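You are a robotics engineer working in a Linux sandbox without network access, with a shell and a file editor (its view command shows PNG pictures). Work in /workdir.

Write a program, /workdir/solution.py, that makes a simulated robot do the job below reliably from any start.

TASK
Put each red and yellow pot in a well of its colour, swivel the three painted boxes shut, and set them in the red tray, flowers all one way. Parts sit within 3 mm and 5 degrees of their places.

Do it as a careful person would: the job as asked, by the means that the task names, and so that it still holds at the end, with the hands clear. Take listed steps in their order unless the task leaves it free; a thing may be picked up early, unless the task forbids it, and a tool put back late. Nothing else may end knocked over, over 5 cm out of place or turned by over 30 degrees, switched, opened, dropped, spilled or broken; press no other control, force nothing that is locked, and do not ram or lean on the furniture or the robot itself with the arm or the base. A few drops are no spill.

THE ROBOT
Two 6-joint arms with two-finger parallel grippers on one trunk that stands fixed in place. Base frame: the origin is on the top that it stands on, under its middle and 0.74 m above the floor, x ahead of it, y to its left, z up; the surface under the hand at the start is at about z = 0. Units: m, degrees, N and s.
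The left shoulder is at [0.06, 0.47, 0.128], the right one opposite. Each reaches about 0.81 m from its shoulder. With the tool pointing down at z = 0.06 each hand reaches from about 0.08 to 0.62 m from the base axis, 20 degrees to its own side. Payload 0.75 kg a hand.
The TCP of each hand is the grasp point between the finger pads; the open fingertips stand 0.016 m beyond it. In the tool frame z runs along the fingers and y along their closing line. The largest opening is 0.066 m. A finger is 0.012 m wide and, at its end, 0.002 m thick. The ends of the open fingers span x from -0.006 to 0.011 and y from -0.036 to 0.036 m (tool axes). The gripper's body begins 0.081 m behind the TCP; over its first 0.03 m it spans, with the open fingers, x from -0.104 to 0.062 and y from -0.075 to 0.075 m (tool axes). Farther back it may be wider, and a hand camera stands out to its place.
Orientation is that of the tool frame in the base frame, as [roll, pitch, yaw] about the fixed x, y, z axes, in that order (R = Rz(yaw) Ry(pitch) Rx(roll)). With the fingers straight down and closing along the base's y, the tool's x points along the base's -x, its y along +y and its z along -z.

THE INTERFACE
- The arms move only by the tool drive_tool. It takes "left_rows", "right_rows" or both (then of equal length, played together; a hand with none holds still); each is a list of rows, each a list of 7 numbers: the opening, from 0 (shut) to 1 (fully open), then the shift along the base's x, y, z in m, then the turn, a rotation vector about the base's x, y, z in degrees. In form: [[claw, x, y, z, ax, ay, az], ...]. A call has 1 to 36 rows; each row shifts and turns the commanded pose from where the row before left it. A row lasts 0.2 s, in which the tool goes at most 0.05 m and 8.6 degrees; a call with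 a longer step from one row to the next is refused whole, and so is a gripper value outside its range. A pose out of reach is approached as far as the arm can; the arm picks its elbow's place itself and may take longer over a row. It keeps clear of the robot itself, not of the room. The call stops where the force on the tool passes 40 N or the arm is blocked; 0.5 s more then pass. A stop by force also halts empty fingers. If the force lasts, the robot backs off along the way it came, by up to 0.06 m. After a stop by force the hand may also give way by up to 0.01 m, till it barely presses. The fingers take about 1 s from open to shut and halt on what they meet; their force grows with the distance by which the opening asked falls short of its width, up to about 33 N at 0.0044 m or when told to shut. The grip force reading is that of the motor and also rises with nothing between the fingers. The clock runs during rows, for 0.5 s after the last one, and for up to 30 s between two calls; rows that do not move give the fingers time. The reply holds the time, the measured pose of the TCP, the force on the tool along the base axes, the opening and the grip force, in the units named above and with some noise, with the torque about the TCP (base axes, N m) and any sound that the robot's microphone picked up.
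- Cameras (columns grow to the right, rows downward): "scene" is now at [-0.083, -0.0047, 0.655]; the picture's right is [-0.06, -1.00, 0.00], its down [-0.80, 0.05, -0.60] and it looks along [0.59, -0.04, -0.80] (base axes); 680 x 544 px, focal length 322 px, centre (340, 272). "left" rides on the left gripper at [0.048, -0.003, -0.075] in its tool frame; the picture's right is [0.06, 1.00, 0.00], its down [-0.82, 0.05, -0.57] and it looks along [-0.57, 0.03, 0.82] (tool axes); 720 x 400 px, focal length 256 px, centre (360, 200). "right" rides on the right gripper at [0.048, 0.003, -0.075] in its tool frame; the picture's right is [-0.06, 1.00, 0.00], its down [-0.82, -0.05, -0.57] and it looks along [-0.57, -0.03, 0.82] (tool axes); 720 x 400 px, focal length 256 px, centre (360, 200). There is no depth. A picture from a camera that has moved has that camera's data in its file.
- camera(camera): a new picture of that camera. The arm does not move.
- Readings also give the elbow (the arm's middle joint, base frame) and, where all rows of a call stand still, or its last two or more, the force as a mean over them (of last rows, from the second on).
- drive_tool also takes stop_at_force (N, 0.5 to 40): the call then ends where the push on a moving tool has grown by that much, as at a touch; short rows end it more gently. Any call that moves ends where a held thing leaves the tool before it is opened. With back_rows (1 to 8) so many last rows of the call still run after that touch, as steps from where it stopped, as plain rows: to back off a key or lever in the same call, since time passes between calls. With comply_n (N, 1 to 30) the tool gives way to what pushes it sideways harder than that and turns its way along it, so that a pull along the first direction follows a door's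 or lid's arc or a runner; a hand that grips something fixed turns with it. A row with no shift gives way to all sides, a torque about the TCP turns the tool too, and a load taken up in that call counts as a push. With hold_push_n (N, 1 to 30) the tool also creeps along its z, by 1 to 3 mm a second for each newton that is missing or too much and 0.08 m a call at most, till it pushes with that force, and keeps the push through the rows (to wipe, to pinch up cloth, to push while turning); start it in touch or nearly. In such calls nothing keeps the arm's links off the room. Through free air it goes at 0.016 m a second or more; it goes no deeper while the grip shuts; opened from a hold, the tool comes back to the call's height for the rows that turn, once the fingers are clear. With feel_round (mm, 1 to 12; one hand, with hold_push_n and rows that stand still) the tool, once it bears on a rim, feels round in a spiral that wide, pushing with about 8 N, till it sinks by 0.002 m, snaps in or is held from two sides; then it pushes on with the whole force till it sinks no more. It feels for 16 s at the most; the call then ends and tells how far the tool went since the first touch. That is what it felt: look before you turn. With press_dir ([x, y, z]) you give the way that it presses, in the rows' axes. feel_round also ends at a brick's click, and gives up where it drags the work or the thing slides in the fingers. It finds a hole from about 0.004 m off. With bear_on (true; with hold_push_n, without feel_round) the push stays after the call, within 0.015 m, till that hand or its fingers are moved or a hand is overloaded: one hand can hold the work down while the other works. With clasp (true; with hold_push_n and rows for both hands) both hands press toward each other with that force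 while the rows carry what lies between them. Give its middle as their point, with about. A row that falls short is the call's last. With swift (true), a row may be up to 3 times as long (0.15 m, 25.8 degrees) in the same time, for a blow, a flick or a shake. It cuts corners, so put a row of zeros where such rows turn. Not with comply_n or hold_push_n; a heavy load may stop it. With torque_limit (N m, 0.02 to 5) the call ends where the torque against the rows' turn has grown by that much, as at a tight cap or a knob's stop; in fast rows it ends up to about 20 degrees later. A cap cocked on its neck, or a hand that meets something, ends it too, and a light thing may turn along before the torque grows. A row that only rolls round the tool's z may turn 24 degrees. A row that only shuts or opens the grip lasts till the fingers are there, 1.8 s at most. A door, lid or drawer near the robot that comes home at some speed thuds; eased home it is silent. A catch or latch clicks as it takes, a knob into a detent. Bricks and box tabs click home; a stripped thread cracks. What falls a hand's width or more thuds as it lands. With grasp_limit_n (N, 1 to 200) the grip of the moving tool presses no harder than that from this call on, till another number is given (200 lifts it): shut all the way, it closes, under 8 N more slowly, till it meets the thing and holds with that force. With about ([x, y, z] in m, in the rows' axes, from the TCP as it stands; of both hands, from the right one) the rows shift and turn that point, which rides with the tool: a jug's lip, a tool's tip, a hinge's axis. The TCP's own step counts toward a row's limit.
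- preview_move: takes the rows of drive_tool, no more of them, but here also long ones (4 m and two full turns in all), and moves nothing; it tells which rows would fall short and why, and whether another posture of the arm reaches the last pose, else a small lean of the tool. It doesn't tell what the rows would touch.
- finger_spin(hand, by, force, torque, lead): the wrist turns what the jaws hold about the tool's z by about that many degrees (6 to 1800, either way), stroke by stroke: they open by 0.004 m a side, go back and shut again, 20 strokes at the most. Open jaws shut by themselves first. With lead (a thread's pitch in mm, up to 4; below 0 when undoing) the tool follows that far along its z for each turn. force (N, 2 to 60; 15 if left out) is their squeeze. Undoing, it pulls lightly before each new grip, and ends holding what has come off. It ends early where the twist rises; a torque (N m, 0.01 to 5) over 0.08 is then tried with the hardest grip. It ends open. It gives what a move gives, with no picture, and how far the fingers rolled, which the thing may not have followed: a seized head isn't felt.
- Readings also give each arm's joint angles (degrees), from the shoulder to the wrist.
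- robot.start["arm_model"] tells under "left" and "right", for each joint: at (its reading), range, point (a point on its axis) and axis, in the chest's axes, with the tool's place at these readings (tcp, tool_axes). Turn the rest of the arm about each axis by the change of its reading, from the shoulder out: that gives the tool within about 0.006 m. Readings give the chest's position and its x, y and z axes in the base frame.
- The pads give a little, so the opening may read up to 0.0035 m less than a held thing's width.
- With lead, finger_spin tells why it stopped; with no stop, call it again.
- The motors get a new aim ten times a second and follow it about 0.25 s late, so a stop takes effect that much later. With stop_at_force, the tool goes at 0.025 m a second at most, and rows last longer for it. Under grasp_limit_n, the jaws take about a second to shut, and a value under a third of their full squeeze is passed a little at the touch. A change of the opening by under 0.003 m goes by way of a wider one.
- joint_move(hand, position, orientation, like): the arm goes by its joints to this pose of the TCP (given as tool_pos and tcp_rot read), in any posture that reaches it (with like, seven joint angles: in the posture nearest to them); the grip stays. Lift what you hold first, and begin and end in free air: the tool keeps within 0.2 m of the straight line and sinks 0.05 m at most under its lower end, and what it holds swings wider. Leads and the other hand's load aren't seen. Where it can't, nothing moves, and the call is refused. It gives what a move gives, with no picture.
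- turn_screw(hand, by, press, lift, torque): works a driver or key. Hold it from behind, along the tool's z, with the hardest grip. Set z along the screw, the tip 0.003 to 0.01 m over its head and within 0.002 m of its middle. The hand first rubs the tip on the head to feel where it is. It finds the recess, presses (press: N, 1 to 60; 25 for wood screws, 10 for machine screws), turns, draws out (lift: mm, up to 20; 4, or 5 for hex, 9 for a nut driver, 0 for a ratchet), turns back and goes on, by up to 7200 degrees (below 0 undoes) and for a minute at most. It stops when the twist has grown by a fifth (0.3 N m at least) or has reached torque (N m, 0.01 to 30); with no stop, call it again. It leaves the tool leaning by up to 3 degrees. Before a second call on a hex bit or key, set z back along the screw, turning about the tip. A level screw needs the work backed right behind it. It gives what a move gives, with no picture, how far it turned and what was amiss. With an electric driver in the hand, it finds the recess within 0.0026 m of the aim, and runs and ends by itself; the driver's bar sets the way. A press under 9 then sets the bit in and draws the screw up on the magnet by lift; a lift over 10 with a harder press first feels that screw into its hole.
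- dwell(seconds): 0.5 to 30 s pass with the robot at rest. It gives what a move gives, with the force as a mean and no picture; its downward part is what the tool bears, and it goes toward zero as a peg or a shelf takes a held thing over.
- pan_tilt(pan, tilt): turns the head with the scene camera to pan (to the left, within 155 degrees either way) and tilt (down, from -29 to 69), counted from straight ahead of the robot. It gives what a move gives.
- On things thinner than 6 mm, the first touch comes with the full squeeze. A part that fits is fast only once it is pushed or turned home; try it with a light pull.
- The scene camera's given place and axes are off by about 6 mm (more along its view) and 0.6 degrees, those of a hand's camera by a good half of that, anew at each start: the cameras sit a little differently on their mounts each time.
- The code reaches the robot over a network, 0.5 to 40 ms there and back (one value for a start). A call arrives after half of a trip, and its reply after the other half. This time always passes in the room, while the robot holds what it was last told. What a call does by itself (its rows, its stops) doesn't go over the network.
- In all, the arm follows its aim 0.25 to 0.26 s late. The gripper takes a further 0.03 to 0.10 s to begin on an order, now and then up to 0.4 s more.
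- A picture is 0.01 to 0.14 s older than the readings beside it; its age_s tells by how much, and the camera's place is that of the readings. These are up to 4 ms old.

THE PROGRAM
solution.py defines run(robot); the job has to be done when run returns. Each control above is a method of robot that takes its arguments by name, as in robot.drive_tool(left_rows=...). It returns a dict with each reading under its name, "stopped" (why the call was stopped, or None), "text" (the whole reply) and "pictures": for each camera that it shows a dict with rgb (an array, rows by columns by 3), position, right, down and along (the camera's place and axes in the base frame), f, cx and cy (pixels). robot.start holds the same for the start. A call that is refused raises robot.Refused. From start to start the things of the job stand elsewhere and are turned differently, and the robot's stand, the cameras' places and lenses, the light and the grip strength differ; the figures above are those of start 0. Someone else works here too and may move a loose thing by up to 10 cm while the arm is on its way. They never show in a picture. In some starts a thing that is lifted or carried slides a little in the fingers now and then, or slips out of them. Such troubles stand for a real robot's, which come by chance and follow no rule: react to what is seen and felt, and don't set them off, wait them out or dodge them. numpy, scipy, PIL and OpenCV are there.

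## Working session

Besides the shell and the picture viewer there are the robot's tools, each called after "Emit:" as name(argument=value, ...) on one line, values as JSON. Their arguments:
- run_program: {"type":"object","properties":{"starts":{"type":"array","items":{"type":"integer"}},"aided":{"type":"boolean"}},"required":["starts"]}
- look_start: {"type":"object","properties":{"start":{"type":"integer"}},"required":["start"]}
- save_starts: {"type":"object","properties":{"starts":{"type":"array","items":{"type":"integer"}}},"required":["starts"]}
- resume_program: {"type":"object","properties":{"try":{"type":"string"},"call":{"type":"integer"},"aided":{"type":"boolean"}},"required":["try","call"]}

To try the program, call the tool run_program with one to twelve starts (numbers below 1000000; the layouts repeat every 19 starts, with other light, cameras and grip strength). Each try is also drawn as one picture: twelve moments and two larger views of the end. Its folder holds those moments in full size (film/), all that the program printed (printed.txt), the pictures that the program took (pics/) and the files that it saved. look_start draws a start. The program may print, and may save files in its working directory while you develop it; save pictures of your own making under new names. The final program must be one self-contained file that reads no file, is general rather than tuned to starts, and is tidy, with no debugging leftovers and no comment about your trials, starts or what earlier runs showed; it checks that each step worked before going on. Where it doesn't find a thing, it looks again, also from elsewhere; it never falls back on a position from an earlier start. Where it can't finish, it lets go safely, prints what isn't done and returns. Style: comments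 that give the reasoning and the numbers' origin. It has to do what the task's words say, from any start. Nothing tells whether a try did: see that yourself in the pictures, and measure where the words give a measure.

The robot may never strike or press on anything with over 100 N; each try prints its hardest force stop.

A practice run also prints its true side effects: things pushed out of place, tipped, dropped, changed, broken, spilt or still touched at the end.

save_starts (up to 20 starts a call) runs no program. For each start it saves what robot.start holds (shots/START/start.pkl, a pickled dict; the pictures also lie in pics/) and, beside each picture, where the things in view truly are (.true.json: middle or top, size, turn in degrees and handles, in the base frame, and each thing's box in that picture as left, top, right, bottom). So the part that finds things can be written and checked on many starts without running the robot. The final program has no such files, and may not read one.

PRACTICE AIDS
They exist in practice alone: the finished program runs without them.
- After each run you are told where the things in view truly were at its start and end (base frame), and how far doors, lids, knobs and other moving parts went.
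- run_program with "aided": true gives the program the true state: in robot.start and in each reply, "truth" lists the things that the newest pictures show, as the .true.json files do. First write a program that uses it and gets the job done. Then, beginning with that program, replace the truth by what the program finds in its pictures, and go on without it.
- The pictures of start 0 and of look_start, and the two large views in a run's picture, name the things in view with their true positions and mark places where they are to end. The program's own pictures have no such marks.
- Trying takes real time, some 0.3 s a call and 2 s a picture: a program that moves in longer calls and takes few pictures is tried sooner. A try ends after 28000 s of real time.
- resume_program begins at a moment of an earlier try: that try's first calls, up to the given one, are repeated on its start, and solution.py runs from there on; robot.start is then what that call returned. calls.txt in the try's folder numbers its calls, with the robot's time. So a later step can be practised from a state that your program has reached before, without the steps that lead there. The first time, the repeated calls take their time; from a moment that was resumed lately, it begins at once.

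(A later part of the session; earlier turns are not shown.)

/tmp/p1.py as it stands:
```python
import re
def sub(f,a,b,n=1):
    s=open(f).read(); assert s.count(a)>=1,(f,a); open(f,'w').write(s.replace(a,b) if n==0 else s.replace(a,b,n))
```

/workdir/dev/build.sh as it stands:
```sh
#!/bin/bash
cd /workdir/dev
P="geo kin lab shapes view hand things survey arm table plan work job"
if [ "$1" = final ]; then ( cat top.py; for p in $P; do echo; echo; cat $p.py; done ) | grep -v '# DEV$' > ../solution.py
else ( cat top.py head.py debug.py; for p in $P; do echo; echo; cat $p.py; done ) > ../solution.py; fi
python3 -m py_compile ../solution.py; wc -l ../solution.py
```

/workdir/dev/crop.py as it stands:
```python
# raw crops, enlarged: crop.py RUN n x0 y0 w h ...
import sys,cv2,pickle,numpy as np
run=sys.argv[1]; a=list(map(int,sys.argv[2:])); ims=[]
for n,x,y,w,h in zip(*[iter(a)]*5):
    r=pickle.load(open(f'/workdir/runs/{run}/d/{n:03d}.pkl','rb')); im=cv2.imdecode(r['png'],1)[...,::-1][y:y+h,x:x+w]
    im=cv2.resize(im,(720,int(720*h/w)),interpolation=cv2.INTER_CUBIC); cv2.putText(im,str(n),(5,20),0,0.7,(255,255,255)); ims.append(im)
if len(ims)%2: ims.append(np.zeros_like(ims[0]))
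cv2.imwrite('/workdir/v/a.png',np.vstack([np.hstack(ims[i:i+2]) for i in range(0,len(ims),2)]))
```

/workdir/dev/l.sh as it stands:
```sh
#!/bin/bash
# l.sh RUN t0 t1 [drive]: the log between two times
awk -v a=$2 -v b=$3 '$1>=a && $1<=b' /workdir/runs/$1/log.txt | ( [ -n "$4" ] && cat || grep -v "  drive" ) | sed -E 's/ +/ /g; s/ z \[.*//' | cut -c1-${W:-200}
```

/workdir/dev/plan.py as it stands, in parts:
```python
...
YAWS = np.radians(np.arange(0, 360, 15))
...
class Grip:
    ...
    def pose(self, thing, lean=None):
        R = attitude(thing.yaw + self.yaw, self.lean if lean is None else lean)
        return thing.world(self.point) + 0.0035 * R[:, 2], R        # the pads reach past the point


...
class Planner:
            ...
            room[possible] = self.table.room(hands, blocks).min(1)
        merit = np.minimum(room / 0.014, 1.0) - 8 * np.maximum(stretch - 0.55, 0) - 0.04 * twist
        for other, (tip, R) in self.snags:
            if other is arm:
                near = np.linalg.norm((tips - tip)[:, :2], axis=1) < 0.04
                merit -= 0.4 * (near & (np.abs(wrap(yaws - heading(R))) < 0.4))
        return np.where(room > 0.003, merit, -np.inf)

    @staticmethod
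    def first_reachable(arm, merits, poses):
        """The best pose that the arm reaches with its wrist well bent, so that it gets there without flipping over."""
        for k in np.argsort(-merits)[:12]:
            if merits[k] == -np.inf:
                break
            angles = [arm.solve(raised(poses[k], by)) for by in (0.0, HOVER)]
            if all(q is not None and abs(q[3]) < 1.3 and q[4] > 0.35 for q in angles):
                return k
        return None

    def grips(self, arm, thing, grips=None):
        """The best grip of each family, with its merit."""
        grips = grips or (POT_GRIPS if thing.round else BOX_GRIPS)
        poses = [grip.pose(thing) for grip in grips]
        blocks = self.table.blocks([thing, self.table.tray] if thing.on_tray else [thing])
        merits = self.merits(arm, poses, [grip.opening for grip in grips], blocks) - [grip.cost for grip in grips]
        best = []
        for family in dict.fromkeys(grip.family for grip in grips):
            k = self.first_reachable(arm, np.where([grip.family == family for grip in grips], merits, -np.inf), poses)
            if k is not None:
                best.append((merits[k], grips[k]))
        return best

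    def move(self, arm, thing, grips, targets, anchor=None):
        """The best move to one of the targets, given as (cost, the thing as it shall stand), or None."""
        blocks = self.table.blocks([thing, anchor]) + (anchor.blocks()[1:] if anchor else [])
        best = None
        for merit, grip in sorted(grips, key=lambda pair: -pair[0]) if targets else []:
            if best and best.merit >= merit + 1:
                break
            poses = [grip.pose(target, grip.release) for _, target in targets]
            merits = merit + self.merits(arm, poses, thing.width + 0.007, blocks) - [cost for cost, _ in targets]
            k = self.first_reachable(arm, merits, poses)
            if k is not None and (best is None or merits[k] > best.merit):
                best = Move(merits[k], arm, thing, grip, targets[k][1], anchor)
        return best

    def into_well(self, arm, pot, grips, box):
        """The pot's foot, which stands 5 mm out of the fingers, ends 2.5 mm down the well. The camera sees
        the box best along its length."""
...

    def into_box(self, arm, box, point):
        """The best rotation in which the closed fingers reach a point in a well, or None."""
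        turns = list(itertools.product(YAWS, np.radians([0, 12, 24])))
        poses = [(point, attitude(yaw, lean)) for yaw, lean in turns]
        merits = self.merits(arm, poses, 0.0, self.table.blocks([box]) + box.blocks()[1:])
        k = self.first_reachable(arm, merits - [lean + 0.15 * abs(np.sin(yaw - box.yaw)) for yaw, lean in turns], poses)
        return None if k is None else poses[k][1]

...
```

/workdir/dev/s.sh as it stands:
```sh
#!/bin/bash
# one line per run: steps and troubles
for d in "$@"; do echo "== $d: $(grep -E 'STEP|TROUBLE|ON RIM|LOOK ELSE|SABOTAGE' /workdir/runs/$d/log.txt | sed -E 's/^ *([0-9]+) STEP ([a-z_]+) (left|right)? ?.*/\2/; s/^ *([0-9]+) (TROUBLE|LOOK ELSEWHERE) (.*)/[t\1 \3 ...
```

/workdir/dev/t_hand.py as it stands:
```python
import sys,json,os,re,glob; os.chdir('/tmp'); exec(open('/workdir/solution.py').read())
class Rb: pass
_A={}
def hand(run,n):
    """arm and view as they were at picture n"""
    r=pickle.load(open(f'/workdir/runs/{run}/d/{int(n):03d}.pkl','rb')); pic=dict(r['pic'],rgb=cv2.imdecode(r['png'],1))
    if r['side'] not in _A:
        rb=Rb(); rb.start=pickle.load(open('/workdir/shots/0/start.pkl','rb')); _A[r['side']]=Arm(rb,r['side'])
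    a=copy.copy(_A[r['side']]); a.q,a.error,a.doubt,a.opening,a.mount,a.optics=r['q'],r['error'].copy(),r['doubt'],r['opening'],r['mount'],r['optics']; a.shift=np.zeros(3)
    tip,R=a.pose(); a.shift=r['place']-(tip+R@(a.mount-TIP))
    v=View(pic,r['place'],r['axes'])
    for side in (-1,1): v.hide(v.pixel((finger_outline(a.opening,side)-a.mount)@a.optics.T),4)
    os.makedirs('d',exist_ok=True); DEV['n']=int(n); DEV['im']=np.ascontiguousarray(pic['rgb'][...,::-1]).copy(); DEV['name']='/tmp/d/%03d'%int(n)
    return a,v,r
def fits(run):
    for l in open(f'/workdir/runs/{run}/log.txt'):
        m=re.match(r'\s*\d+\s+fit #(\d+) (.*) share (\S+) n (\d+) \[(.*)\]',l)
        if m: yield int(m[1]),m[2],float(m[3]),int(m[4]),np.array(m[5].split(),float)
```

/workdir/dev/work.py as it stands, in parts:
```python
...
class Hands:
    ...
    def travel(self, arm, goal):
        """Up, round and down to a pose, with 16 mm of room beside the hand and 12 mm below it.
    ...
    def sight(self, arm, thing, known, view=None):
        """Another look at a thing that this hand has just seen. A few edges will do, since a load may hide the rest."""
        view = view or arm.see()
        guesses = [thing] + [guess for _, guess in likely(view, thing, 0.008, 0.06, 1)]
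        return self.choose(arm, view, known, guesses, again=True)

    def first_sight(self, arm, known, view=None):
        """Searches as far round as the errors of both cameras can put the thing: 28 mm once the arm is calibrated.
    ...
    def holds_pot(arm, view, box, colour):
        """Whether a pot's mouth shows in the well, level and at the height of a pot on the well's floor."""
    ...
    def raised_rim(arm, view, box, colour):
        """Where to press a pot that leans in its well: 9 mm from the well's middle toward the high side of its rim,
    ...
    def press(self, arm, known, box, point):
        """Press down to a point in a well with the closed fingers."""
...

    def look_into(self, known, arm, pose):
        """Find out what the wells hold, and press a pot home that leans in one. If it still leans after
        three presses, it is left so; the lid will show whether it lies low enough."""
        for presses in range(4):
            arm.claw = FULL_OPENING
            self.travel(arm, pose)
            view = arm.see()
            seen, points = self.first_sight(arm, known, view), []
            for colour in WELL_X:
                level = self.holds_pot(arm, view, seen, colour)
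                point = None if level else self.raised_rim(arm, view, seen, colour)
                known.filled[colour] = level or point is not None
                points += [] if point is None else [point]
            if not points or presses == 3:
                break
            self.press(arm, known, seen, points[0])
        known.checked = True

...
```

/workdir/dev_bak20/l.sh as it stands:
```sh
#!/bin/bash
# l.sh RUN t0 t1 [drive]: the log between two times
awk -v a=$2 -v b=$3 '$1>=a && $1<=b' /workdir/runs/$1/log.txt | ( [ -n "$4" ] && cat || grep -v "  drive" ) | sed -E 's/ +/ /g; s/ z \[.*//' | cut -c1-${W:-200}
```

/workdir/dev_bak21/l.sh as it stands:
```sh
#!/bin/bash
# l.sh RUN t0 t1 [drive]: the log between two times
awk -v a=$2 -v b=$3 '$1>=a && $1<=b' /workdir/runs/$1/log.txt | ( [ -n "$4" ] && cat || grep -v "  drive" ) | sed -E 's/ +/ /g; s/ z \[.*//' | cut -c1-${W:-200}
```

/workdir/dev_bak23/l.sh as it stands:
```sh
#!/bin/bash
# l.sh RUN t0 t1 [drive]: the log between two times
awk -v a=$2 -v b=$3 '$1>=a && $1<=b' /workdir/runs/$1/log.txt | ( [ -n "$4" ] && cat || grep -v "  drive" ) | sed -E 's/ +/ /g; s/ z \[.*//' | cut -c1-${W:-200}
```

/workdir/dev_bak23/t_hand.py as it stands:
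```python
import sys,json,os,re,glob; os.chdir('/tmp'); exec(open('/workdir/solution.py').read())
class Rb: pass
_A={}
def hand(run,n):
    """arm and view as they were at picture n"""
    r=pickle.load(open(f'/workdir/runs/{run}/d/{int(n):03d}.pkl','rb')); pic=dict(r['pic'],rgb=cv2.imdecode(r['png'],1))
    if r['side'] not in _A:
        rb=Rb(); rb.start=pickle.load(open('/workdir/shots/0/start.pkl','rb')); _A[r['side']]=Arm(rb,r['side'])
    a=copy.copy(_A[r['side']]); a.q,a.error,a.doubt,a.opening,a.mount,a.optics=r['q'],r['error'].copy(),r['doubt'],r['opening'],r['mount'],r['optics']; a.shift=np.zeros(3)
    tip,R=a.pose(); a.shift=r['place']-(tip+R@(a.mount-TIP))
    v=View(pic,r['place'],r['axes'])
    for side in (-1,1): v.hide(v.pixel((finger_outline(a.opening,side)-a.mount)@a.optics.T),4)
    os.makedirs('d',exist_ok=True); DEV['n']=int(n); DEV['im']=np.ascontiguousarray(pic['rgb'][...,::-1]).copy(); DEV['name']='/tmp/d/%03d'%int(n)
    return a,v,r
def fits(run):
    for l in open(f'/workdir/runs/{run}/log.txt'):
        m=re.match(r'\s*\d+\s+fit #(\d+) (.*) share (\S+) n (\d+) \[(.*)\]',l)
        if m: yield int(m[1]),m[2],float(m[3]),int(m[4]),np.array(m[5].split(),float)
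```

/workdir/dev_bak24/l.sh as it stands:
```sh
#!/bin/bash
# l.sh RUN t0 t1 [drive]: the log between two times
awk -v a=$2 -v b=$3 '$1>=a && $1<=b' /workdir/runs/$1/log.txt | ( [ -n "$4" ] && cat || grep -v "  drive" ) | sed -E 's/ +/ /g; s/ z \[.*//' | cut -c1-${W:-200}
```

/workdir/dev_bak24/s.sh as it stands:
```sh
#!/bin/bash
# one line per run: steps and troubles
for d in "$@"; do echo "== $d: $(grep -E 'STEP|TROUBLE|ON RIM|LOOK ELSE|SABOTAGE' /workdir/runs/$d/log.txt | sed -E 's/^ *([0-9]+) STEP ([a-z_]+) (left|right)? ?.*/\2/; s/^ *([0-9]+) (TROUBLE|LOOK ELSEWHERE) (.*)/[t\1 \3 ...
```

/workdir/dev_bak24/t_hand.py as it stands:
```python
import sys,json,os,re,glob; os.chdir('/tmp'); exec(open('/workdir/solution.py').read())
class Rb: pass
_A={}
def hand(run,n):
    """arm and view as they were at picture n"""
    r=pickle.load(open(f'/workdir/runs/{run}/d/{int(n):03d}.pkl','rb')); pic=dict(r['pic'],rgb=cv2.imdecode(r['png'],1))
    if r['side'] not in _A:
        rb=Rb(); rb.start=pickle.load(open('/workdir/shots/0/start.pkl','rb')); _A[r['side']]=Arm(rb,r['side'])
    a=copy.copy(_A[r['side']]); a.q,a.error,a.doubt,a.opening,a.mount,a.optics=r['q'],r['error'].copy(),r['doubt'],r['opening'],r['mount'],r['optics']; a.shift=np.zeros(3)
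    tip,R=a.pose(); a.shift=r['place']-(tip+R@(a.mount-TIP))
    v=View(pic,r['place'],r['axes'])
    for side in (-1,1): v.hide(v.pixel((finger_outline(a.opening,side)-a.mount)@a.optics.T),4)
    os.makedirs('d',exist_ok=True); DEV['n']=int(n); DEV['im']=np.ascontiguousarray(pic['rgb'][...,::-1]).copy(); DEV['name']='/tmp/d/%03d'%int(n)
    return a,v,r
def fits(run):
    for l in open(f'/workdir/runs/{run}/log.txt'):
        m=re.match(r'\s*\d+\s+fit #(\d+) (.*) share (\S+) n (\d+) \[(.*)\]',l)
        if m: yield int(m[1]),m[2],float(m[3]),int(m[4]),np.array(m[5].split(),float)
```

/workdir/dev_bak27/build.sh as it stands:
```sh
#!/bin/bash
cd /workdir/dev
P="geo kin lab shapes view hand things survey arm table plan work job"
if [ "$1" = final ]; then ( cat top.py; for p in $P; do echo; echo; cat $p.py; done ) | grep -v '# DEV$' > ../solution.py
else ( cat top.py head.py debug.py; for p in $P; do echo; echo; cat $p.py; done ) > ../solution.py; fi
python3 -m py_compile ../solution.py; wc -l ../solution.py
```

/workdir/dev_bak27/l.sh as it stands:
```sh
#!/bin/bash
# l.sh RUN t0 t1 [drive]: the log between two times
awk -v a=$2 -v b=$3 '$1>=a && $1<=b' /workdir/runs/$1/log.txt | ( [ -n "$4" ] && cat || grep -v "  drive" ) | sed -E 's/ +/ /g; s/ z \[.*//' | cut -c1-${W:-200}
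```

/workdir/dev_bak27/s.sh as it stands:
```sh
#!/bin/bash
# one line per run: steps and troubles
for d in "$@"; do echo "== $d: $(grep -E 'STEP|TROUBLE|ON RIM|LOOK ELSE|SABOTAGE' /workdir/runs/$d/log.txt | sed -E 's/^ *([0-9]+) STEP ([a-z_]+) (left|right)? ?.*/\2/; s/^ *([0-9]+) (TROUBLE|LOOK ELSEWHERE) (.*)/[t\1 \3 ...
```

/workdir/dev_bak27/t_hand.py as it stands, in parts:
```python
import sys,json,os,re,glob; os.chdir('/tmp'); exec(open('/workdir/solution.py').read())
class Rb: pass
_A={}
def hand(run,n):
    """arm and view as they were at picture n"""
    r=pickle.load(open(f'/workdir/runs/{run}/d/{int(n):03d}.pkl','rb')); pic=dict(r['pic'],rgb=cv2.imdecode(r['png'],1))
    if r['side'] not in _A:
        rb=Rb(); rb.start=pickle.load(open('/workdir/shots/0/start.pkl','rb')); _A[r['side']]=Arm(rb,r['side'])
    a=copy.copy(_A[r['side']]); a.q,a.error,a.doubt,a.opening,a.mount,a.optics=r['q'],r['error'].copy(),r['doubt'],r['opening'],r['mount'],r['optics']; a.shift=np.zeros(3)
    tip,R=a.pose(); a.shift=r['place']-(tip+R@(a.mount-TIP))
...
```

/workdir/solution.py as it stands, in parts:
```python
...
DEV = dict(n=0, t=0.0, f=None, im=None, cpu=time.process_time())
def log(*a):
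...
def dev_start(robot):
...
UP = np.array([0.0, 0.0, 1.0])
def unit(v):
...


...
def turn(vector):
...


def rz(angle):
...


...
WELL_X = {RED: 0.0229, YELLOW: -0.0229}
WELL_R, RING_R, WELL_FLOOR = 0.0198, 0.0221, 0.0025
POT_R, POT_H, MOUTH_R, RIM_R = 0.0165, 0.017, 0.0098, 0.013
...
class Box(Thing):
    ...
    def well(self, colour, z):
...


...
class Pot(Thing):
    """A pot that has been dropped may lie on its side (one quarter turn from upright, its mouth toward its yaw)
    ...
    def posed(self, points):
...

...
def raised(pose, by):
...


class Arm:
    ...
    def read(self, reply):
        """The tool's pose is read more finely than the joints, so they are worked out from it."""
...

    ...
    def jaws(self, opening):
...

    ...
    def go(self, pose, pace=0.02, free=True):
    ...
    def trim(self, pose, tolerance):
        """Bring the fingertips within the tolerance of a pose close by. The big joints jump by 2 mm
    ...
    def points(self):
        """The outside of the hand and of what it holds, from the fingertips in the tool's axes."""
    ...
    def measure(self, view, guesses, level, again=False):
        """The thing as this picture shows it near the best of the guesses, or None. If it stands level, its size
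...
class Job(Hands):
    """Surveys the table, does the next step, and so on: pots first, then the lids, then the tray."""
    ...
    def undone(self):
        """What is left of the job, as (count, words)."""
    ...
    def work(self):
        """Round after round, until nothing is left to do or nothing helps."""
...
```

```bash
cd /workdir/dev; ./s.sh 029_start2014; grep -nE "aslant|pressed|in well|wells" ../runs/029_start2014/log.txt | cut -c1-170; T=$(grep -m1 aslant ../runs/029_start2014/log.txt | awk '{print $1}'); ./l.sh 029_start2014 $((T-1)) $((T+50)) | cut -c1-170
```

```text
== 029_start2014: calibrate calibrate look_into look_into look_into shut shut shut seat RIM451 RIM464 RIM475 look_over seat look_over carry_aside seat look_over 
35:  279 in well [-2.4  0.2 -0.6] 1.352822578029991
37:  279 in well [-1.6 -1.4 -0.8] 0.327103440341697
48:  288 aslant 3 share 0.65 tilt 29 mouth [-0.4 -0.7 20.5] foot [-5.5  5.9  5.7]
50:  288 in well [-1.3  0.4 -1. ] 0.21238641422311608
60:  303 pressed [ 1.8  0.7 11.2]
68:  310 aslant 3 share 0.62 tilt 27 mouth [ 0.3  0.4 20.9] foot [-6.2  4.4  5.7]
70:  310 in well [-1.4  0.2 -0.3] 1.3917396060758815
78:  324 pressed [0.7 2.5 2.1]
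85:  331 in well [-0.5  2.  -1.1] 0.5250965044667456
87:  331 in well [-1.3  0.5 -1. ] 0.5334945078732849
97:  338 in well [ 0.3 -0.5 -0.7] 1.550072468858938
99:  338 in well [ 0.2 -0.4 -0.9] 0.5710136297905436
109:  346 in well [-2.4 -0.  -1. ] 0.7462349241423687
110:  346   wells True
112:  346 in well [-1.5 -1.5 -1.3] 0.4651061816658403
113:  346   wells True
132:  372   wells False
134:  372 in well [-1.6  0.6 -1. ] 1.3895466506907403
135:  372   wells True
153:  400 in well [-0.2 -0.5 -1.4] 0.7102759327598389
154:  400   wells True
156:  400 in well [-0.1 -0.5 -0.3] 1.1986146886905136
157:  400   wells True
 288 fit #11 box share 0.94 n 279 [467.5 280.2 -55.2 129.7 -0.4 -0.4 0.4 0.2 0.2 0.1]
 288 offset [ 2.9 -2.1 0.2] -1.0
 288 fit #11 red pot share 0.52 n 25 [490.9 244.8 -0. 0. -14.9 -18.9 -11.8 1.6 1.9 0. ]
 288 fit #11 red pot-Q share 0.65 n 31 [474.6 260.6 315. 0. -2.5 -4.2 1.4 1.5 1.7 0. ]
 288 aslant 3 share 0.65 tilt 29 mouth [-0.4 -0.7 20.5] foot [-5.5 5.9 5.7]
 288 fit #11 yellow pot share 1.00 n 48 [451.7 300.7 -0. 0. 1. 0.2 -0.1 2.8 2.5 0. ]
 288 in well [-1.3 0.4 -1. ] 0.21238641422311608
 288 travel left [473.7 269.7 67.7] yaw -75 room 0.016
 293 fit #12 box share 0.98 n 186 [466.3 280.9 -55.2 129.7 -0.1 -0.1 -0.1 0.3 0.2 0.1]
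 303 pressed [ 1.8 0.7 11.2]
 305 travel left [465.1 281.6 85. ] yaw 36 room 0.016
 310 fit #13 box share 0.95 n 285 [466. 280.5 -55.1 129.7 -0.2 -0.2 0.3 0.2 0.2 0.1]
 310 offset [ 1.1 -1.2 0.1] -1.0
 310 fit #13 red pot share 0.38 n 18 [480.3 258.6 -0. 0. -3.3 -5.3 -1.2 3.4 3.5 0. ]
 310 fit #13 red pot-Q share 0.62 n 30 [470.6 248.7 -0. 0. -8.4 -15. 4.7 1.3 1.7 0. ]
 310 aslant 3 share 0.62 tilt 27 mouth [ 0.3 0.4 20.9] foot [-6.2 4.4 5.7]
 310 fit #13 yellow pot share 1.00 n 48 [452.2 301.1 -0. 0. 0.3 0.9 -1. 2.7 2.4 0. ]
 310 in well [-1.4 0.2 -0.3] 1.3917396060758815
 310 travel left [470.9 267. 67.6] yaw -75 room 0.016
 315 fit #14 box share 0.99 n 187 [466.2 281.1 -55.5 129.7 -0.2 -0.1 -0.1 0.3 0.3 0.1]
 324 pressed [0.7 2.5 2.1]
 325 travel left [465.1 281.6 85. ] yaw 36 room 0.016
 331 fit #15 box share 0.96 n 290 [465.4 280.9 -55.4 129.7 0. -0.1 0.2 0.2 0.2 0.1]
 331 offset [ 0.4 -0.7 -0. ] -1.0
 331 fit #15 red pot share 1.00 n 48 [478.2 264.4 -0. 0. 0.9 -0. -0.5 2.7 2.9 0. ]
 331 in well [-0.5 2. -1.1] 0.5250965044667456
 331 fit #15 yellow pot share 1.00 n 48 [451.4 301. 0. 0. 1. 0.3 -0.4 2.8 2.5 0. ]
 331 in well [-1.3 0.5 -1. ] 0.5334945078732849
 331 travel left [260. 470. 250.] yaw -0 room 0.016
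 334 SURVEY #16 cpu 16 b(256,164,-137,l131RY|0.98 0.70) b(465,281,-54,l128RY|0.95 0.70) b(413,-303,-95,l126|0.94 0.66) t(313,-82,-29|0.00 0.00)
 334 STEP look_into [ 413.3 -303.2] right 
 334 travel right [ 413.3 -303.2 85. ] yaw -5 room 0.016
 338 fit #17 box share 0.93 n 282 [ 414. -304.4 -95. 130. 0.2 -0. -0.2 0.2 0.2 0.1]
 338 offset [ 0.9 -1.4 -0.2] -0.0
 338 fit #17 red pot share 1.00 n 48 [ 413.5 -328.2 -0. 0. 0.2 -0.9 -1.3 2.5 2.6 0. ]
 338 in well [ 0.3 -0.5 -0.7] 1.550072468858938
 338 fit #17 yellow pot share 1.00 n 48 [ 416.4 -281.8 0. 0. 1. -0.4 -0.4 2.8 3.1 0. ]
 338 in well [ 0.2 -0.4 -0.9] 0.5710136297905436
 338 travel right [ 260. -470. 250.] yaw -0 room 0.016
```

```bash
cd /workdir/dev; cat > /tmp/e4.py <<'E'
exec(open('/tmp/p1.py').read())
s=open('work.py').read()
a=s.index("    @staticmethod\n    def raised_rim"); b=s.index("    def look_into")
s=s[:a]+'''    @staticmethod
    def high_side(arm, view, box, colour):
        """The direction, in the box's frame, in which a pot that leans in a well has its rim highest, or None."""
        place = box.well(colour, WELL_FLOOR)
        guesses = [Pot(place + rise * UP, colour, quarters, yaw, in_well=True)
                   for quarters, rise in ((0.3, 0.003), (0.6, 0.007)) for yaw in YAWS[::3]]
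        pot = arm.measure(view, guesses, level=False)
        if pot is None:
            return None
        foot, mouth = pot.posed(np.array([[0.0, 0.0, 0.0], [0.0, 0.0, POT_H]])) @ pot.turn.T + pot.at
        log("aslant", colour, "share %.2f tilt %.0f" % (pot.share, np.degrees(np.arccos((mouth - foot)[2] / POT_H))), "mouth", (mouth - place) * 1000, "foot", (foot - place) * 1000)  # DEV
        return unit((foot - mouth) * [1, 1, 0]) @ rz(box.yaw)

    def press_home(self, arm, known, box, colour, side):
        """Press a leaning pot's high side down to 2 mm under the rim of a level pot, with the closed fingers.
        They slant outward, as the rim does when the pot rolls back; a plumb push would only jam it."""
        def point(out, height):
            return box.well(colour, WELL_FLOOR + height) + out * rz(box.yaw) @ side

        R = self.planner.into_box(arm, known, point(0.01, POT_H), box.yaw + np.arctan2(side[1], side[0]))
        if R is None:
            return
        self.travel(arm, (point(0.0, 0.065), R))
        box = self.sight(arm, box, known)
        arm.jaws(0.0)
        above, home = (point(0.005, POT_H + 0.015), R), (point(0.011, POT_H - 0.002), R)
        arm.go(above, 0.012)
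        arm.trim(above, 0.0015)
        arm.go(home, 0.004, free=False)
        log("pressed", (arm.pose()[0] - home[0]) * 1000, side)  # DEV
        arm.go(raised(above, 0.015), 0.008, free=False)

'''+s[b:]
open('work.py','w').write(s)
sub('work.py','''            seen, points = self.first_sight(arm, known, view), []
            for colour in WELL_X:
                level = self.holds_pot(arm, view, seen, colour)
                point = None if level else self.raised_rim(arm, view, seen, colour)
                known.filled[colour] = level or point is not None
                points += [] if point is None else [point]
            if not points or presses == 3:
                break
            self.press(arm, known, seen, points[0])
''','''            seen, leaning = self.first_sight(arm, known, view), None
            for colour in WELL_X:
                level = self.holds_pot(arm, view, seen, colour)
                side = None if level else self.high_side(arm, view, seen, colour)
                known.filled[colour] = level or side is not None
                if side is not None:
                    leaning = colour, side
            if not leaning or presses == 3:
                break
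            self.press_home(arm, known, seen, *leaning)
''')
sub('plan.py','''    def into_box(self, arm, box, point):
        """The best rotation in which the closed fingers reach a point in a well, or None."""''','''    def into_box(self, arm, box, point, outward):
        """The best rotation in which the closed fingers reach a point in a well, or None. Their flat ends
        should lie along the outward direction, so that they span the pot's rim."""''')
sub('plan.py','0.15 * abs(np.sin(yaw - box.yaw)) for yaw, lean in turns], poses)','0.4 * abs(np.sin(yaw - outward)) for yaw, lean in turns], poses)')
E
python3 /tmp/e4.py; cat > exp_wedge.py <<'E'


OFFSET = 0.004
Job.lid_step = lambda self: (_ for _ in ()).throw(SystemExit)


def run(robot):
    dev_start(robot)
    job = Job(robot)
    try:
        job.work()
    except SystemExit:
        pass
    print(job.undone())
E
./build.sh; cat exp_wedge.py >> ../solution.py
```

```text
2421 ../solution.py
```

Emit:
run_program(starts=[2014,2016,2017,2021])

```text
start 2014: the program ran to its end; ended at 262 s after 167 calls; force stops 0; side effects: none; picture: runs/030_start2014/film.png
truly, at the start (base frame, m): red gift tray middle [0.321, -0.085, 0.008], turned -119.0 degrees; painted pine box middle [0.268, 0.161, 0.013], turned -129.0 degrees; yellow pot middle [0.116, 0.043, 0.009], turned 46.0 degrees; red pot middle [0.509, -0.279, 0.009], turned -60.0 degrees; painted pine box middle [0.476, 0.279, 0.013], turned -54.0 degrees; yellow pot middle [0.136, -0.166, 0.009], turned 91.0 degrees; red pot middle [0.478, -0.083, 0.009], turned 12.0 degrees; painted pine box middle [0.424, -0.309, 0.013], turned -97.0 degrees; yellow pot middle [0.199, -0.25, 0.009], turned 160.0 degrees; red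 pot middle [0.342, -0.298, 0.009], turned -63.0 degrees; painted swivel lid middle [0.326, 0.228, 0.03], turned to 130.0 degrees (shut 0.0, open 135.0); painted swivel lid middle [0.436, -0.222, 0.03], turned to 130.0 degrees (shut 0.0, open 135.0); gift set leaflet middle [0.621, -0.007, 0.133], turned -89.0 degrees; painted swivel lid middle [0.426, 0.352, 0.03], turned to 130.0 degrees (shut 0.0, open 135.0); brass top nut middle [0.298, -0.43, 0.023], turned -90.0 degrees; green bead middle [0.293, -0.505, 0.028], turned -90.0 degrees
truly, at the end (base frame, m): red gift tray middle [0.321, -0.085, 0.008], turned -119.0 degrees; painted pine box middle [0.262, 0.165, 0.013], turned -141.0 degrees; yellow pot middle [0.463, 0.297, 0.011], turned 36.0 degrees; red pot middle [0.243, 0.152, 0.011], turned -124.0 degrees; painted pine box middle [0.477, 0.279, 0.013], turned -52.0 degrees; yellow pot middle [0.282, 0.181, 0.011], turned -124.0 degrees; red pot middle [0.492, 0.264, 0.011], turned 24.0 degrees; painted pine box middle [0.425, -0.309, 0.013], turned -97.0 degrees; yellow pot middle [0.43, -0.288, 0.011], turned 22.0 degrees; red pot middle [0.422, -0.333, 0.011], turned -11.0 degrees; green bead middle [0.293, -0.505, 0.028], turned -90.0 degrees; brass top nut middle [0.298, -0.43, 0.023], turned -90.0 degrees; red bead middle [0.293, -0.585, 0.02], turned -90.0 degrees; short lamp arm middle [0.388, -0.515, 0.012], turned -88.0 degrees; painted swivel lid middle [0.426, 0.351, 0.03], turned to 129.7 degrees (shut 0.0, open 135.0); long lamp arm middle [0.463, -0.525, 0.012], turned -88.0 degrees
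truly, parts that move: painted swivel lid turns from 0 (shut) to 135 (open) degrees: 130 at the start, 130 to 130 on the way, 130 at the end; painted swivel lid turns from 0 (shut) to 135 (open) degrees: 130 at the start, 130 to 130 on the way, 130 at the end; painted swivel lid turns from 0 (shut) to 135 (open) degrees: 130 at the start, 130 to 130 on the way, 130 at the end; painted swivel lid turns from 0 (shut) to 135 (open) degrees: 130 at the start, 129.7 to 130 on the way, 129.7 at the end; painted swivel lid turns from 0 (shut) to 135 (open) degrees: 130 at the start, 130 to 130 on the way, 130 at the end; painted swivel lid turns from 0 (shut) to 135 (open) degrees: 130 at the start, 130 to 130 on the way, 130 at the end; painted swivel lid turns from 0 (shut) to 135 (open) degrees: 129.7 at the start, 129.7 to 129.7 on the way, 129.7 at the end; painted swivel lid turns from 0 (shut) to 135 (open) degrees: 131 at the start, 131 to 131 on the way, 131 at the end
[(3, 'lid(s) not shut'), (3, 'box(es) not in the tray')]

start 2016: the program ran to its end; ended at 279 s after 180 calls; force stops 0; side effects: none; picture: runs/030_start2016/film.png
truly, at the start (base frame, m): red gift tray middle [0.307, 0.034, 0.008], turned -90.0 degrees; painted pine box middle [0.179, 0.211, 0.013], turned -92.0 degrees; yellow pot middle [0.227, -0.363, 0.009], turned -24.0 degrees; red pot middle [0.313, -0.132, 0.009], turned -106.0 degrees; painted pine box middle [0.489, 0.29, 0.013], turned -135.0 degrees; yellow pot middle [0.185, -0.02, 0.009], turned 177.0 degrees; red pot middle [0.413, -0.021, 0.009], turned 57.0 degrees; painted pine box middle [0.158, -0.284, 0.013], turned 6.0 degrees; yellow pot middle [0.089, -0.089, 0.009], turned 69.0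 degrees; red pot middle [0.374, -0.315, 0.009], turned 28.0 degrees; painted swivel lid middle [0.185, 0.3, 0.03], turned to 130.0 degrees (shut 0.0, open 135.0); gift set leaflet middle [0.559, -0.012, 0.133], turned -89.0 degrees; painted swivel lid middle [0.069, -0.29, 0.03], turned to 130.0 degrees (shut 0.0, open 135.0); brass top nut middle [0.248, -0.43, 0.023], turned -90.0 degrees; painted swivel lid middle [0.553, 0.35, 0.03], turned to 130.0 degrees (shut 0.0, open 135.0); green bead middle [0.243, -0.505, 0.028], turned -90.0 degrees
truly, at the end (base frame, m): red gift tray middle [0.307, 0.034, 0.008], turned -90.0 degrees; painted pine box middle [0.18, 0.211, 0.013], turned -92.0 degrees; yellow pot middle [0.136, -0.284, 0.011], turned -65.0 degrees; red pot middle [0.182, 0.187, 0.011], turned -125.0 degrees; painted pine box middle [0.489, 0.29, 0.013], turned -135.0 degrees; yellow pot middle [0.181, 0.234, 0.011], turned 173.0 degrees; red pot middle [0.469, 0.277, 0.016], turned -68.0 degrees; painted pine box middle [0.158, -0.284, 0.013], turned 6.0 degrees; yellow pot middle [0.505, 0.305, 0.011], turned 32.0 degrees; red pot middle [0.179, -0.281, 0.011], turned -3.0 degrees; green bead middle [0.243, -0.505, 0.028], turned -90.0 degrees; brass top nut middle [0.248, -0.43, 0.023], turned -90.0 degrees; short lamp arm middle [0.338, -0.515, 0.012], turned -88.0 degrees; red bead middle [0.243, -0.585, 0.02], turned -90.0 degrees; long lamp arm middle [0.413, -0.525, 0.012], turned -88.0 degrees; painted swivel lid middle [0.185, 0.299, 0.03], turned to 130.0 degrees (shut 0.0, open 135.0)
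truly, parts that move: painted swivel lid turns from 0 (shut) to 135 (open) degrees: 130 at the start, 130 to 130 on the way, 130 at the end; painted swivel lid turns from 0 (shut) to 135 (open) degrees: 130 at the start, 130 to 130 on the way, 130 at the end; painted swivel lid turns from 0 (shut) to 135 (open) degrees: 130 at the start, 130 to 130 on the way, 130 at the end; painted swivel lid turns from 0 (shut) to 135 (open) degrees: 130 at the start, 130 to 130 on the way, 130 at the end
Setback: the red pot is not seen to stand in its well
[(3, 'lid(s) not shut'), (3, 'box(es) not in the tray')]

start 2017: the program ran to its end; ended at 310 s after 192 calls; force stops 0; side effects: none; picture: runs/030_start2017/film.png
truly, at the start (base frame, m): red gift tray middle [0.322, 0.072, 0.008], turned -79.0 degrees; painted pine box middle [0.142, 0.178, 0.013], turned 20.0 degrees; yellow pot middle [0.491, 0.111, 0.009], turned -1.0 degrees; red pot middle [0.381, -0.271, 0.009], turned -11.0 degrees; painted pine box middle [0.338, 0.307, 0.013], turned 89.0 degrees; yellow pot middle [0.469, 0.039, 0.009], turned -31.0 degrees; red pot middle [0.472, -0.056, 0.009], turned -58.0 degrees; painted pine box middle [0.124, -0.148, 0.013], turned 55.0 degrees; yellow pot middle [0.142, 0.05, 0.009], turned -96.0 degrees; red pot middle [0.217, -0.153, 0.009], turned -128.0 degrees; painted swivel lid middle [0.334, 0.218, 0.03], turned to 130.0 degrees (shut 0.0, open 135.0); gift set leaflet middle [0.633, 0.063, 0.133], turned -91.0 degrees; painted swivel lid middle [0.058, 0.15, 0.03], turned to 130.0 degrees (shut 0.0, open 135.0); painted swivel lid middle [0.072, -0.219, 0.03], turned to 130.0 degrees (shut 0.0, open 135.0); brass top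 nut middle [0.298, -0.38, 0.023], turned -90.0 degrees; green bead middle [0.293, -0.455, 0.028], turned -90.0 degrees
truly, at the end (base frame, m): red gift tray middle [0.322, 0.072, 0.008], turned -79.0 degrees; painted pine box middle [0.147, 0.178, 0.013], turned 11.0 degrees; yellow pot middle [0.34, 0.281, 0.014], turned -17.0 degrees; red pot middle [0.137, -0.13, 0.011], turned 16.0 degrees; painted pine box middle [0.339, 0.307, 0.013], turned 87.0 degrees; yellow pot middle [0.127, 0.174, 0.011], turned -137.0 degrees; red pot middle [0.171, 0.18, 0.011], turned 2.0 degrees; painted pine box middle [0.124, -0.148, 0.013], turned 55.0 degrees; yellow pot middle [0.11, -0.169, 0.011], turned -94.0 degrees; red pot middle [0.34, 0.331, 0.011], turned -148.0 degrees; green bead middle [0.293, -0.455, 0.028], turned -90.0 degrees; red bead middle [0.293, -0.535, 0.02], turned -90.0 degrees; brass top nut middle [0.298, -0.38, 0.023], turned -90.0 degrees; short lamp arm middle [0.388, -0.465, 0.012], turned -88.0 degrees; long lamp arm middle [0.463, -0.475, 0.012], turned -88.0 degrees; marble lamp base middle [0.338, -0.7, 0.084], turned -90.0 degrees
truly, parts that move: painted swivel lid turns from 0 (shut) to 135 (open) degrees: 130 at the start, 130 to 130 on the way, 130 at the end; painted swivel lid turns from 0 (shut) to 135 (open) degrees: 130 at the start, 130 to 130 on the way, 130 at the end; painted swivel lid turns from 0 (shut) to 135 (open) degrees: 130 at the start, 130 to 130 on the way, 130 at the end; painted swivel lid turns from 0 (shut) to 135 (open) degrees: 130 at the start, 130 to 130 on the way, 130 at the end; painted swivel lid turns from 0 (shut) to 135 (open) degrees: 130 at the start, 130 to 130 on the way, 130 at the end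; painted swivel lid turns from 0 (shut) to 135 (open) degrees: 130 at the start, 130 to 130 on the way, 130 at the end; painted swivel lid turns from 0 (shut) to 135 (open) degrees: 130 at the start, 130 to 130 on the way, 130 at the end; painted swivel lid turns from 0 (shut) to 135 (open) degrees: 130 at the start, 130 to 130 on the way, 130 at the end
[(3, 'lid(s) not shut'), (3, 'box(es) not in the tray')]

start 2021: the program ran to its end; ended at 312 s after 188 calls; force stops 0; side effects: none; picture: runs/030_start2021/film.png
truly, at the start (base frame, m): red gift tray middle [0.289, 0.088, 0.008], turned -102.0 degrees; painted pine box middle [0.207, 0.325, 0.013], turned -119.0 degrees; yellow pot middle [0.479, 0.002, 0.009], turned 127.0 degrees; red pot middle [0.3, -0.144, 0.009], turned -145.0 degrees; painted pine box middle [0.44, 0.306, 0.013], turned 108.0 degrees; yellow pot middle [0.542, -0.232, 0.009], turned 77.0 degrees; red pot middle [0.147, -0.295, 0.009], turned -145.0 degrees; painted pine box middle [0.408, -0.19, 0.013], turned -57.0 degrees; yellow pot middle [0.074, -0.075, 0.009], turned -54.0 degrees; red pot middle [0.124, -0.197, 0.009], turned 171.0 degrees; painted swivel lid middle [0.362, -0.114, 0.03], turned to 130.0 degrees (shut 0.0, open 135.0); painted swivel lid middle [0.465, 0.222, 0.03], turned to 130.0 degrees (shut 0.0, open 135.0); painted swivel lid middle [0.253, 0.4, 0.03], turned to 130.0 degrees (shut 0.0, open 135.0); gift set leaflet middle [0.635, 0.07, 0.133], turned -90.0 degrees; brass top nut middle [0.298, -0.38, 0.023], turned -90.0 degrees; green bead middle [0.293, -0.455, 0.028], turned -90.0 degrees
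truly, at the end (base frame, m): red gift tray middle [0.289, 0.088, 0.008], turned -102.0 degrees; painted pine box middle [0.207, 0.321, 0.013], turned -115.0 degrees; yellow pot middle [0.215, 0.341, 0.011], turned -115.0 degrees; red pot middle [0.197, 0.303, 0.011], turned 142.0 degrees; painted pine box middle [0.44, 0.306, 0.013], turned 109.0 degrees; yellow pot middle [0.395, -0.174, 0.011], turned 42.0 degrees; red pot middle [0.42, -0.21, 0.011], turned -88.0 degrees; painted pine box middle [0.407, -0.19, 0.013], turned -57.0 degrees; yellow pot middle [0.446, 0.284, 0.011], turned -15.0 degrees; red pot middle [0.434, 0.327, 0.011], turned -176.0 degrees; painted swivel lid middle [0.246, 0.4, 0.03], turned to 130.2 degrees (shut 0.0, open 135.0); green bead middle [0.293, -0.455, 0.028], turned -90.0 degrees; red bead middle [0.293, -0.535, 0.02], turned -90.0 degrees; brass top nut middle [0.298, -0.38, 0.023], turned -90.0 degrees; short lamp arm middle [0.388, -0.465, 0.012], turned -88.0 degrees; long lamp arm middle [0.463, -0.475, 0.012], turned -88.0 degrees
truly, parts that move: painted swivel lid turns from 0 (shut) to 135 (open) degrees: 130 at the start, 129.8 to 130 on the way, 129.8 at the end; painted swivel lid turns from 0 (shut) to 135 (open) degrees: 130 at the start, 130 to 130 on the way, 130 at the end; painted swivel lid turns from 0 (shut) to 135 (open) degrees: 130 at the start, 130 to 130 on the way, 130 at the end; painted swivel lid turns from 0 (shut) to 135 (open) degrees: 130 at the start, 129.8 to 130.2 on the way, 130.2 at the end; painted swivel lid turns from 0 (shut) to 135 (open) degrees: 130 at the start, 130 to 130 on the way, 130 at the end; painted swivel lid turns from 0 (shut) to 135 (open) degrees: 130 at the start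, 130 to 130 on the way, 130 at the end; painted swivel lid turns from 0 (shut) to 135 (open) degrees: 130.2 at the start, 130.2 to 130.2 on the way, 130.2 at the end; painted swivel lid turns from 0 (shut) to 135 (open) degrees: 130.2 at the start, 130.2 to 130.2 on the way, 130.2 at the end
[(3, 'lid(s) not shut'), (3, 'box(es) not in the tray')]
```

```bash
cd /workdir/runs; for d in 030*; do echo == $d; grep -E "STEP|released|OFFSET|aslant|pressed|in well|TROUBLE|pot share.*n [0-9]+ .*XX" $d/log.txt | sed -E 's/ +/ /g; s/merit.*grip x0 z8//' | cut -c1-130 | grep -v calibrate; done
```

```text
== 030_start2014
 36 STEP fill right red pot (333,-293)->(414,-326)  yaw 30 lean 0 open 48
 57 released [0.3 0.5 1. ]
 64 OFFSET [-2.9 -2.1 0.8]
 68 in well [-1. -0.6 -1.4] 0.7084856360073726
 72 STEP fill right yellow pot (192,-246)->(417,-280)  yaw 60 lean 0 open 48
 92 released [-0.5 -0.7 -2.2]
 97 OFFSET [ 1.9 -3.3 0.1]
 101 in well [ 1.8 -1.9 -1. ] 1.1295248406532783
 105 STEP fill right red pot (497,-273)->(245,145)  yaw 105 lean 34 open 48
 129 released [-0.5 -0.2 -1.5]
 135 OFFSET [ 2. -3.6 0.4]
 138 in well [-0.6 -1.9 -1.1] 1.403024433974466
 145 STEP fill left yellow pot (109,46)->(453,300)  yaw 345 lean 0 open 48
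 168 released [-0.8 0.1 -1.3]
 174 OFFSET [-1.3 2.5 0.1]
 178 in well [-0.2 -0.8 -1. ] 0.5341694671152099
 181 STEP fill left yellow pot (129,-162)->(274,181)  yaw 270 lean 34 open 48
 207 released [-0.2 0.5 -1.1]
 214 OFFSET [1.6 2.6 0.1]
 218 in well [ 1.9 1.3 -1. ] 0.7977834309732058
 222 STEP fill left red pot (468,-79)->(482,265)  yaw 300 lean 34 open 48
 245 released [ 0.3 0.5 -0.7]
 254 OFFSET [ 3.2 -1.3 0.2]
 258 in well [ 1.8 1.8 -0.7] 0.32635724363296437
== 030_start2016
 38 STEP fill right red pot (365,-311)->(173,-278)  yaw 30 lean 0 open 48
 55 released [-0.4 -1.1 -2.1]
 58 OFFSET [-1.7 4.1 0.1]
 62 in well [-1.2 1.1 -1.2] 1.2090486183281635
 65 STEP fill right yellow pot (219,-360)->(127,-283)  yaw 60 lean 0 open 48
 83 released [-1.2 -0.5 -0.7]
 92 OFFSET [0.7 4.9 0.9]
 96 in well [ 0.9 2.5 -1.3] 1.0904662980019417
 99 STEP fill left yellow pot (177,-19)->(171,234)  yaw 285 lean 0 open 48
 119 released [ 0.7 -0.1 0.3]
 126 OFFSET [3.2 2.5 0.6]
 130 in well [ 1. -0.3 -1.7] 0.48885417228724715
 134 STEP fill left yellow pot (81,-87)->(494,307)  yaw 270 lean 0 open 48
 166 released [-0.1 0. 0.1]
 169 OFFSET [-3.5 1. 0.2]
 172 in well [-0.3 -0.8 -1.1] 1.0723308907073976
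 178 STEP fill left red pot (304,-130)->(169,188)  yaw 285 lean 34 open 48
 208 released [ 1. -0.1 0.2]
 216 OFFSET [ 3.9 -2.4 1.7]
 220 in well [ 2.7 -1.7 -1.2] 1.1785935780244594
 225 STEP fill left red pot (403,-19)->(462,274)  yaw 0 lean 34 open 48
 253 released [-0.3 0.3 1.8]
 259 OFFSET [-3.9 1.5 -0.9]
 262 TROUBLE the red pot is not seen to stand in its well 
 268 STEP look_into [478.3 290.5] left 
 274 in well [0.1 0.4 0.2] 4.869291025740355
 274 in well [-0. -0.1 -0.9] 0.6441933515366806
== 030_start2017
 38 STEP fill right red pot (380,-270)->(142,-128)  yaw 30 lean 0 open 48
 60 released [-0.5 0.7 1.6]
 66 OFFSET [-1.1 -3.4 0.2]
 70 in well [ 0.8 -0.4 -1.5] 0.3606513406458392
 74 STEP hunt [0. 0.2 0. ] left 
 85 STEP hunt [ 0. -0.2 0. ] right 
 95 STEP fill left yellow pot (494,106)->(343,275)  yaw 300 lean 12 open 48
 120 released [-0.7 0.4 -0.5]
 127 OFFSET [ 1.7 -4.1 1.1]
 130 in well [0.2 0.1 3.1] 10.492169401902178
 134 STEP fill right yellow pot (147,48)->(116,-165)  yaw 75 lean 0 open 48
 159 released [-0.8 -0.6 -1.6]
 166 OFFSET [-3.1 -0.9 -0.2]
 170 in well [-0.7 -2.2 -1.3] 0.20225092914032342
 174 STEP fill left yellow pot (472,35)->(127,165)  yaw 315 lean 24 open 48
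 199 released [ 0.6 0.3 -1.3]
 208 OFFSET [ 3.8 1.9 -0.8]
 212 in well [ 2.1 1. -0.6] 0.8027123819772154
 219 STEP fill left red pot (220,-153)->(343,321)  yaw 285 lean 24 open 48
 246 released [-0.6 0. -0.8]
 251 OFFSET [ 3.4 0.3 -1.5]
 261 in well [-0.1 0.5 -1.1] 0.9422242325590543
 265 STEP fill left red pot (471,-60)->(176,178)  yaw 315 lean 34 open 48
 294 released [ 0.2 0.9 -1.1]
 302 OFFSET [ 3.8 -1.7 2.6]
 306 in well [ 2.1 -1.3 -0.8] 0.8018658297021993
== 030_start2021
 37 STEP fill right red pot (156,-301)->(435,-217)  yaw 60 lean 0 open 48
 64 released [1.3 0.2 1.7]
 71 OFFSET [ 2.1 -1.4 0.7]
 74 in well [ 0.5 0.3 -1. ] 0.24564505634273323
 80 STEP fill right yellow pot (564,-242)->(411,-177)  yaw 0 lean 0 open 48
 105 released [-0. -1. 0.3]
 113 OFFSET [-0.4 -2.6 -0.2]
 117 in well [ 0.6 -2.9 -1.3] 0.27796630758053636
 120 STEP fill left yellow pot (84,-78)->(467,287)  yaw 285 lean 0 open 48
 151 released [-0.5 -0.1 0.7]
 158 OFFSET [-2.9 -2.5 0.4]
 162 in well [-0.4 -0.8 -1.1] 0.3356715614595209
 165 STEP fill left yellow pot (500,-2)->(233,345)  yaw 315 lean 34 open 48
 190 released [ 0.2 -0.2 -2.5]
 194 OFFSET [-4.8 -0.3 -0.6]
 204 in well [-0.8 1. -1.6] 0.579093849745096
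 208 STEP fill left red pot (133,-202)->(453,331)  yaw 270 lean 34 open 48
 240 released [-1.2 0.2 -0.3]
 249 OFFSET [ 4.5 -4.1 0.7]
 253 in well [ 2.4 -1.2 -0.8] 0.9600628648255041
 257 STEP fill left red pot (314,-150)->(208,304)  yaw 315 lean 34 open 48
 291 released [-0.5 0. -1.6]
 297 OFFSET [ 3.1 -2.3 -1.7]
 307 in well [-0.4 2.3 -0.5] 1.5549632346211144
```

```bash
cd /workdir/dev; ./l.sh 030_start2016 259 275 | grep fit | cut -c1-150; ./l.sh 030_start2017 127 131 | grep fit | cut -c1-150; ./l.sh 030_start2017 236 262 | grep fit | cut -c1-150
```

```text
 262 fit #48 box share 0.99 n 130 [ 478.9 291.4 -134.4 131.3 0.3 0.1 -0. 0.2 0.2 0.3]
 262 fit #48 red pot share 0.33 n 16 [469. 272.6 0. 0. 3.5 0.4 -11.1 2.8 1.5 0. ]
 274 fit #50 box share 0.97 n 288 [ 478.7 290.8 -134.3 130.3 0.1 0.4 -0.3 0.2 0.2 0.1]
 274 fit #50 red pot share 0.60 n 29 [457. 275.7 -0. 0. -1.4 0.8 4.8 3.9 4. 0. ]
 274 fit #50 yellow pot share 1.00 n 48 [495. 307.4 0. 0. 0.6 0.4 -0.5 3.1 2.7 0. ]
 130 fit #24 box share 0.96 n 212 [341.7 300.2 88.1 130.3 0.2 -0. 0.2 0.2 0.1 0.1]
 130 fit #24 yellow pot share 0.81 n 39 [337.3 284.8 -0. 0. -4.7 9.4 4.7 2.8 2.6 0. ]
 241 fit #43 hold red pot share 0.82 n 47 [-1.5 0.1 1.1 0.1 -1. 0. 0. ]
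 241 fit #43 box share 0.97 n 137 [342.9 304.3 89.4 129.9 -0.2 0.3 -0.1 0.2 0.1 0.2]
 243 fit #44 hold red pot share 0.63 n 36 [ 0.4 -0.1 -1.1 0.3 -0.7 0. 0. ]
 243 fit #44 box share 0.87 n 175 [342.9 300.9 89.2 130. 0.1 0.3 -0. 0.1 0.1 0.1]
 261 fit #45 box share 0.93 n 302 [345.1 301.1 87.2 130.1 0. 0.3 0. 0.1 0.1 0.1]
 261 fit #45 red pot share 1.00 n 48 [346.3 325. 0. 0. 1.1 0.9 -0.2 1.4 0.9 0. ]
```

```bash
cd /workdir/dev; python3 crop.py 030_start2016 48 200 0 320 200 50 200 0 320 200; cp ../v/a.png /tmp/a1.png; python3 crop.py 030_start2017 24 200 0 320 200 45 200 0 320 200; python3 -c "
import cv2,numpy as np
cv2.imwrite('/workdir/v/a.png',np.vstack([cv2.imread('/tmp/a1.png'),cv2.imread('/workdir/v/a.png')]))"; python3 t_aslant.py 030_start2016 48 50;  python3 t_aslant.py 030_start2017 24 45
```

```text
48 z 128 R: share 0.65 q 0.25 tilt 38 mouth [ 0.3  0.9 22. ]  0.2s | Y: none
50 z 182 R: share 0.60 q 0.00 tilt 5 mouth [-0.4 -0.1 19.8]  0.3s | Y: share 1.00 q 0.00 tilt 1 mouth [ 0.1  0.  18.6]  0.3s
24 z 147 R: none | Y: share 0.88 q 0.25 tilt 24 mouth [-0.3 -0.5 21. ]  0.2s
45 z 132 R: share 1.00 q 0.00 tilt 1 mouth [ 0.5  0.1 18.4]  0.2s | Y: share 0.79 q 0.25 tilt 22 mouth [-1.7 -0.3 20.6]  0.2s
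```

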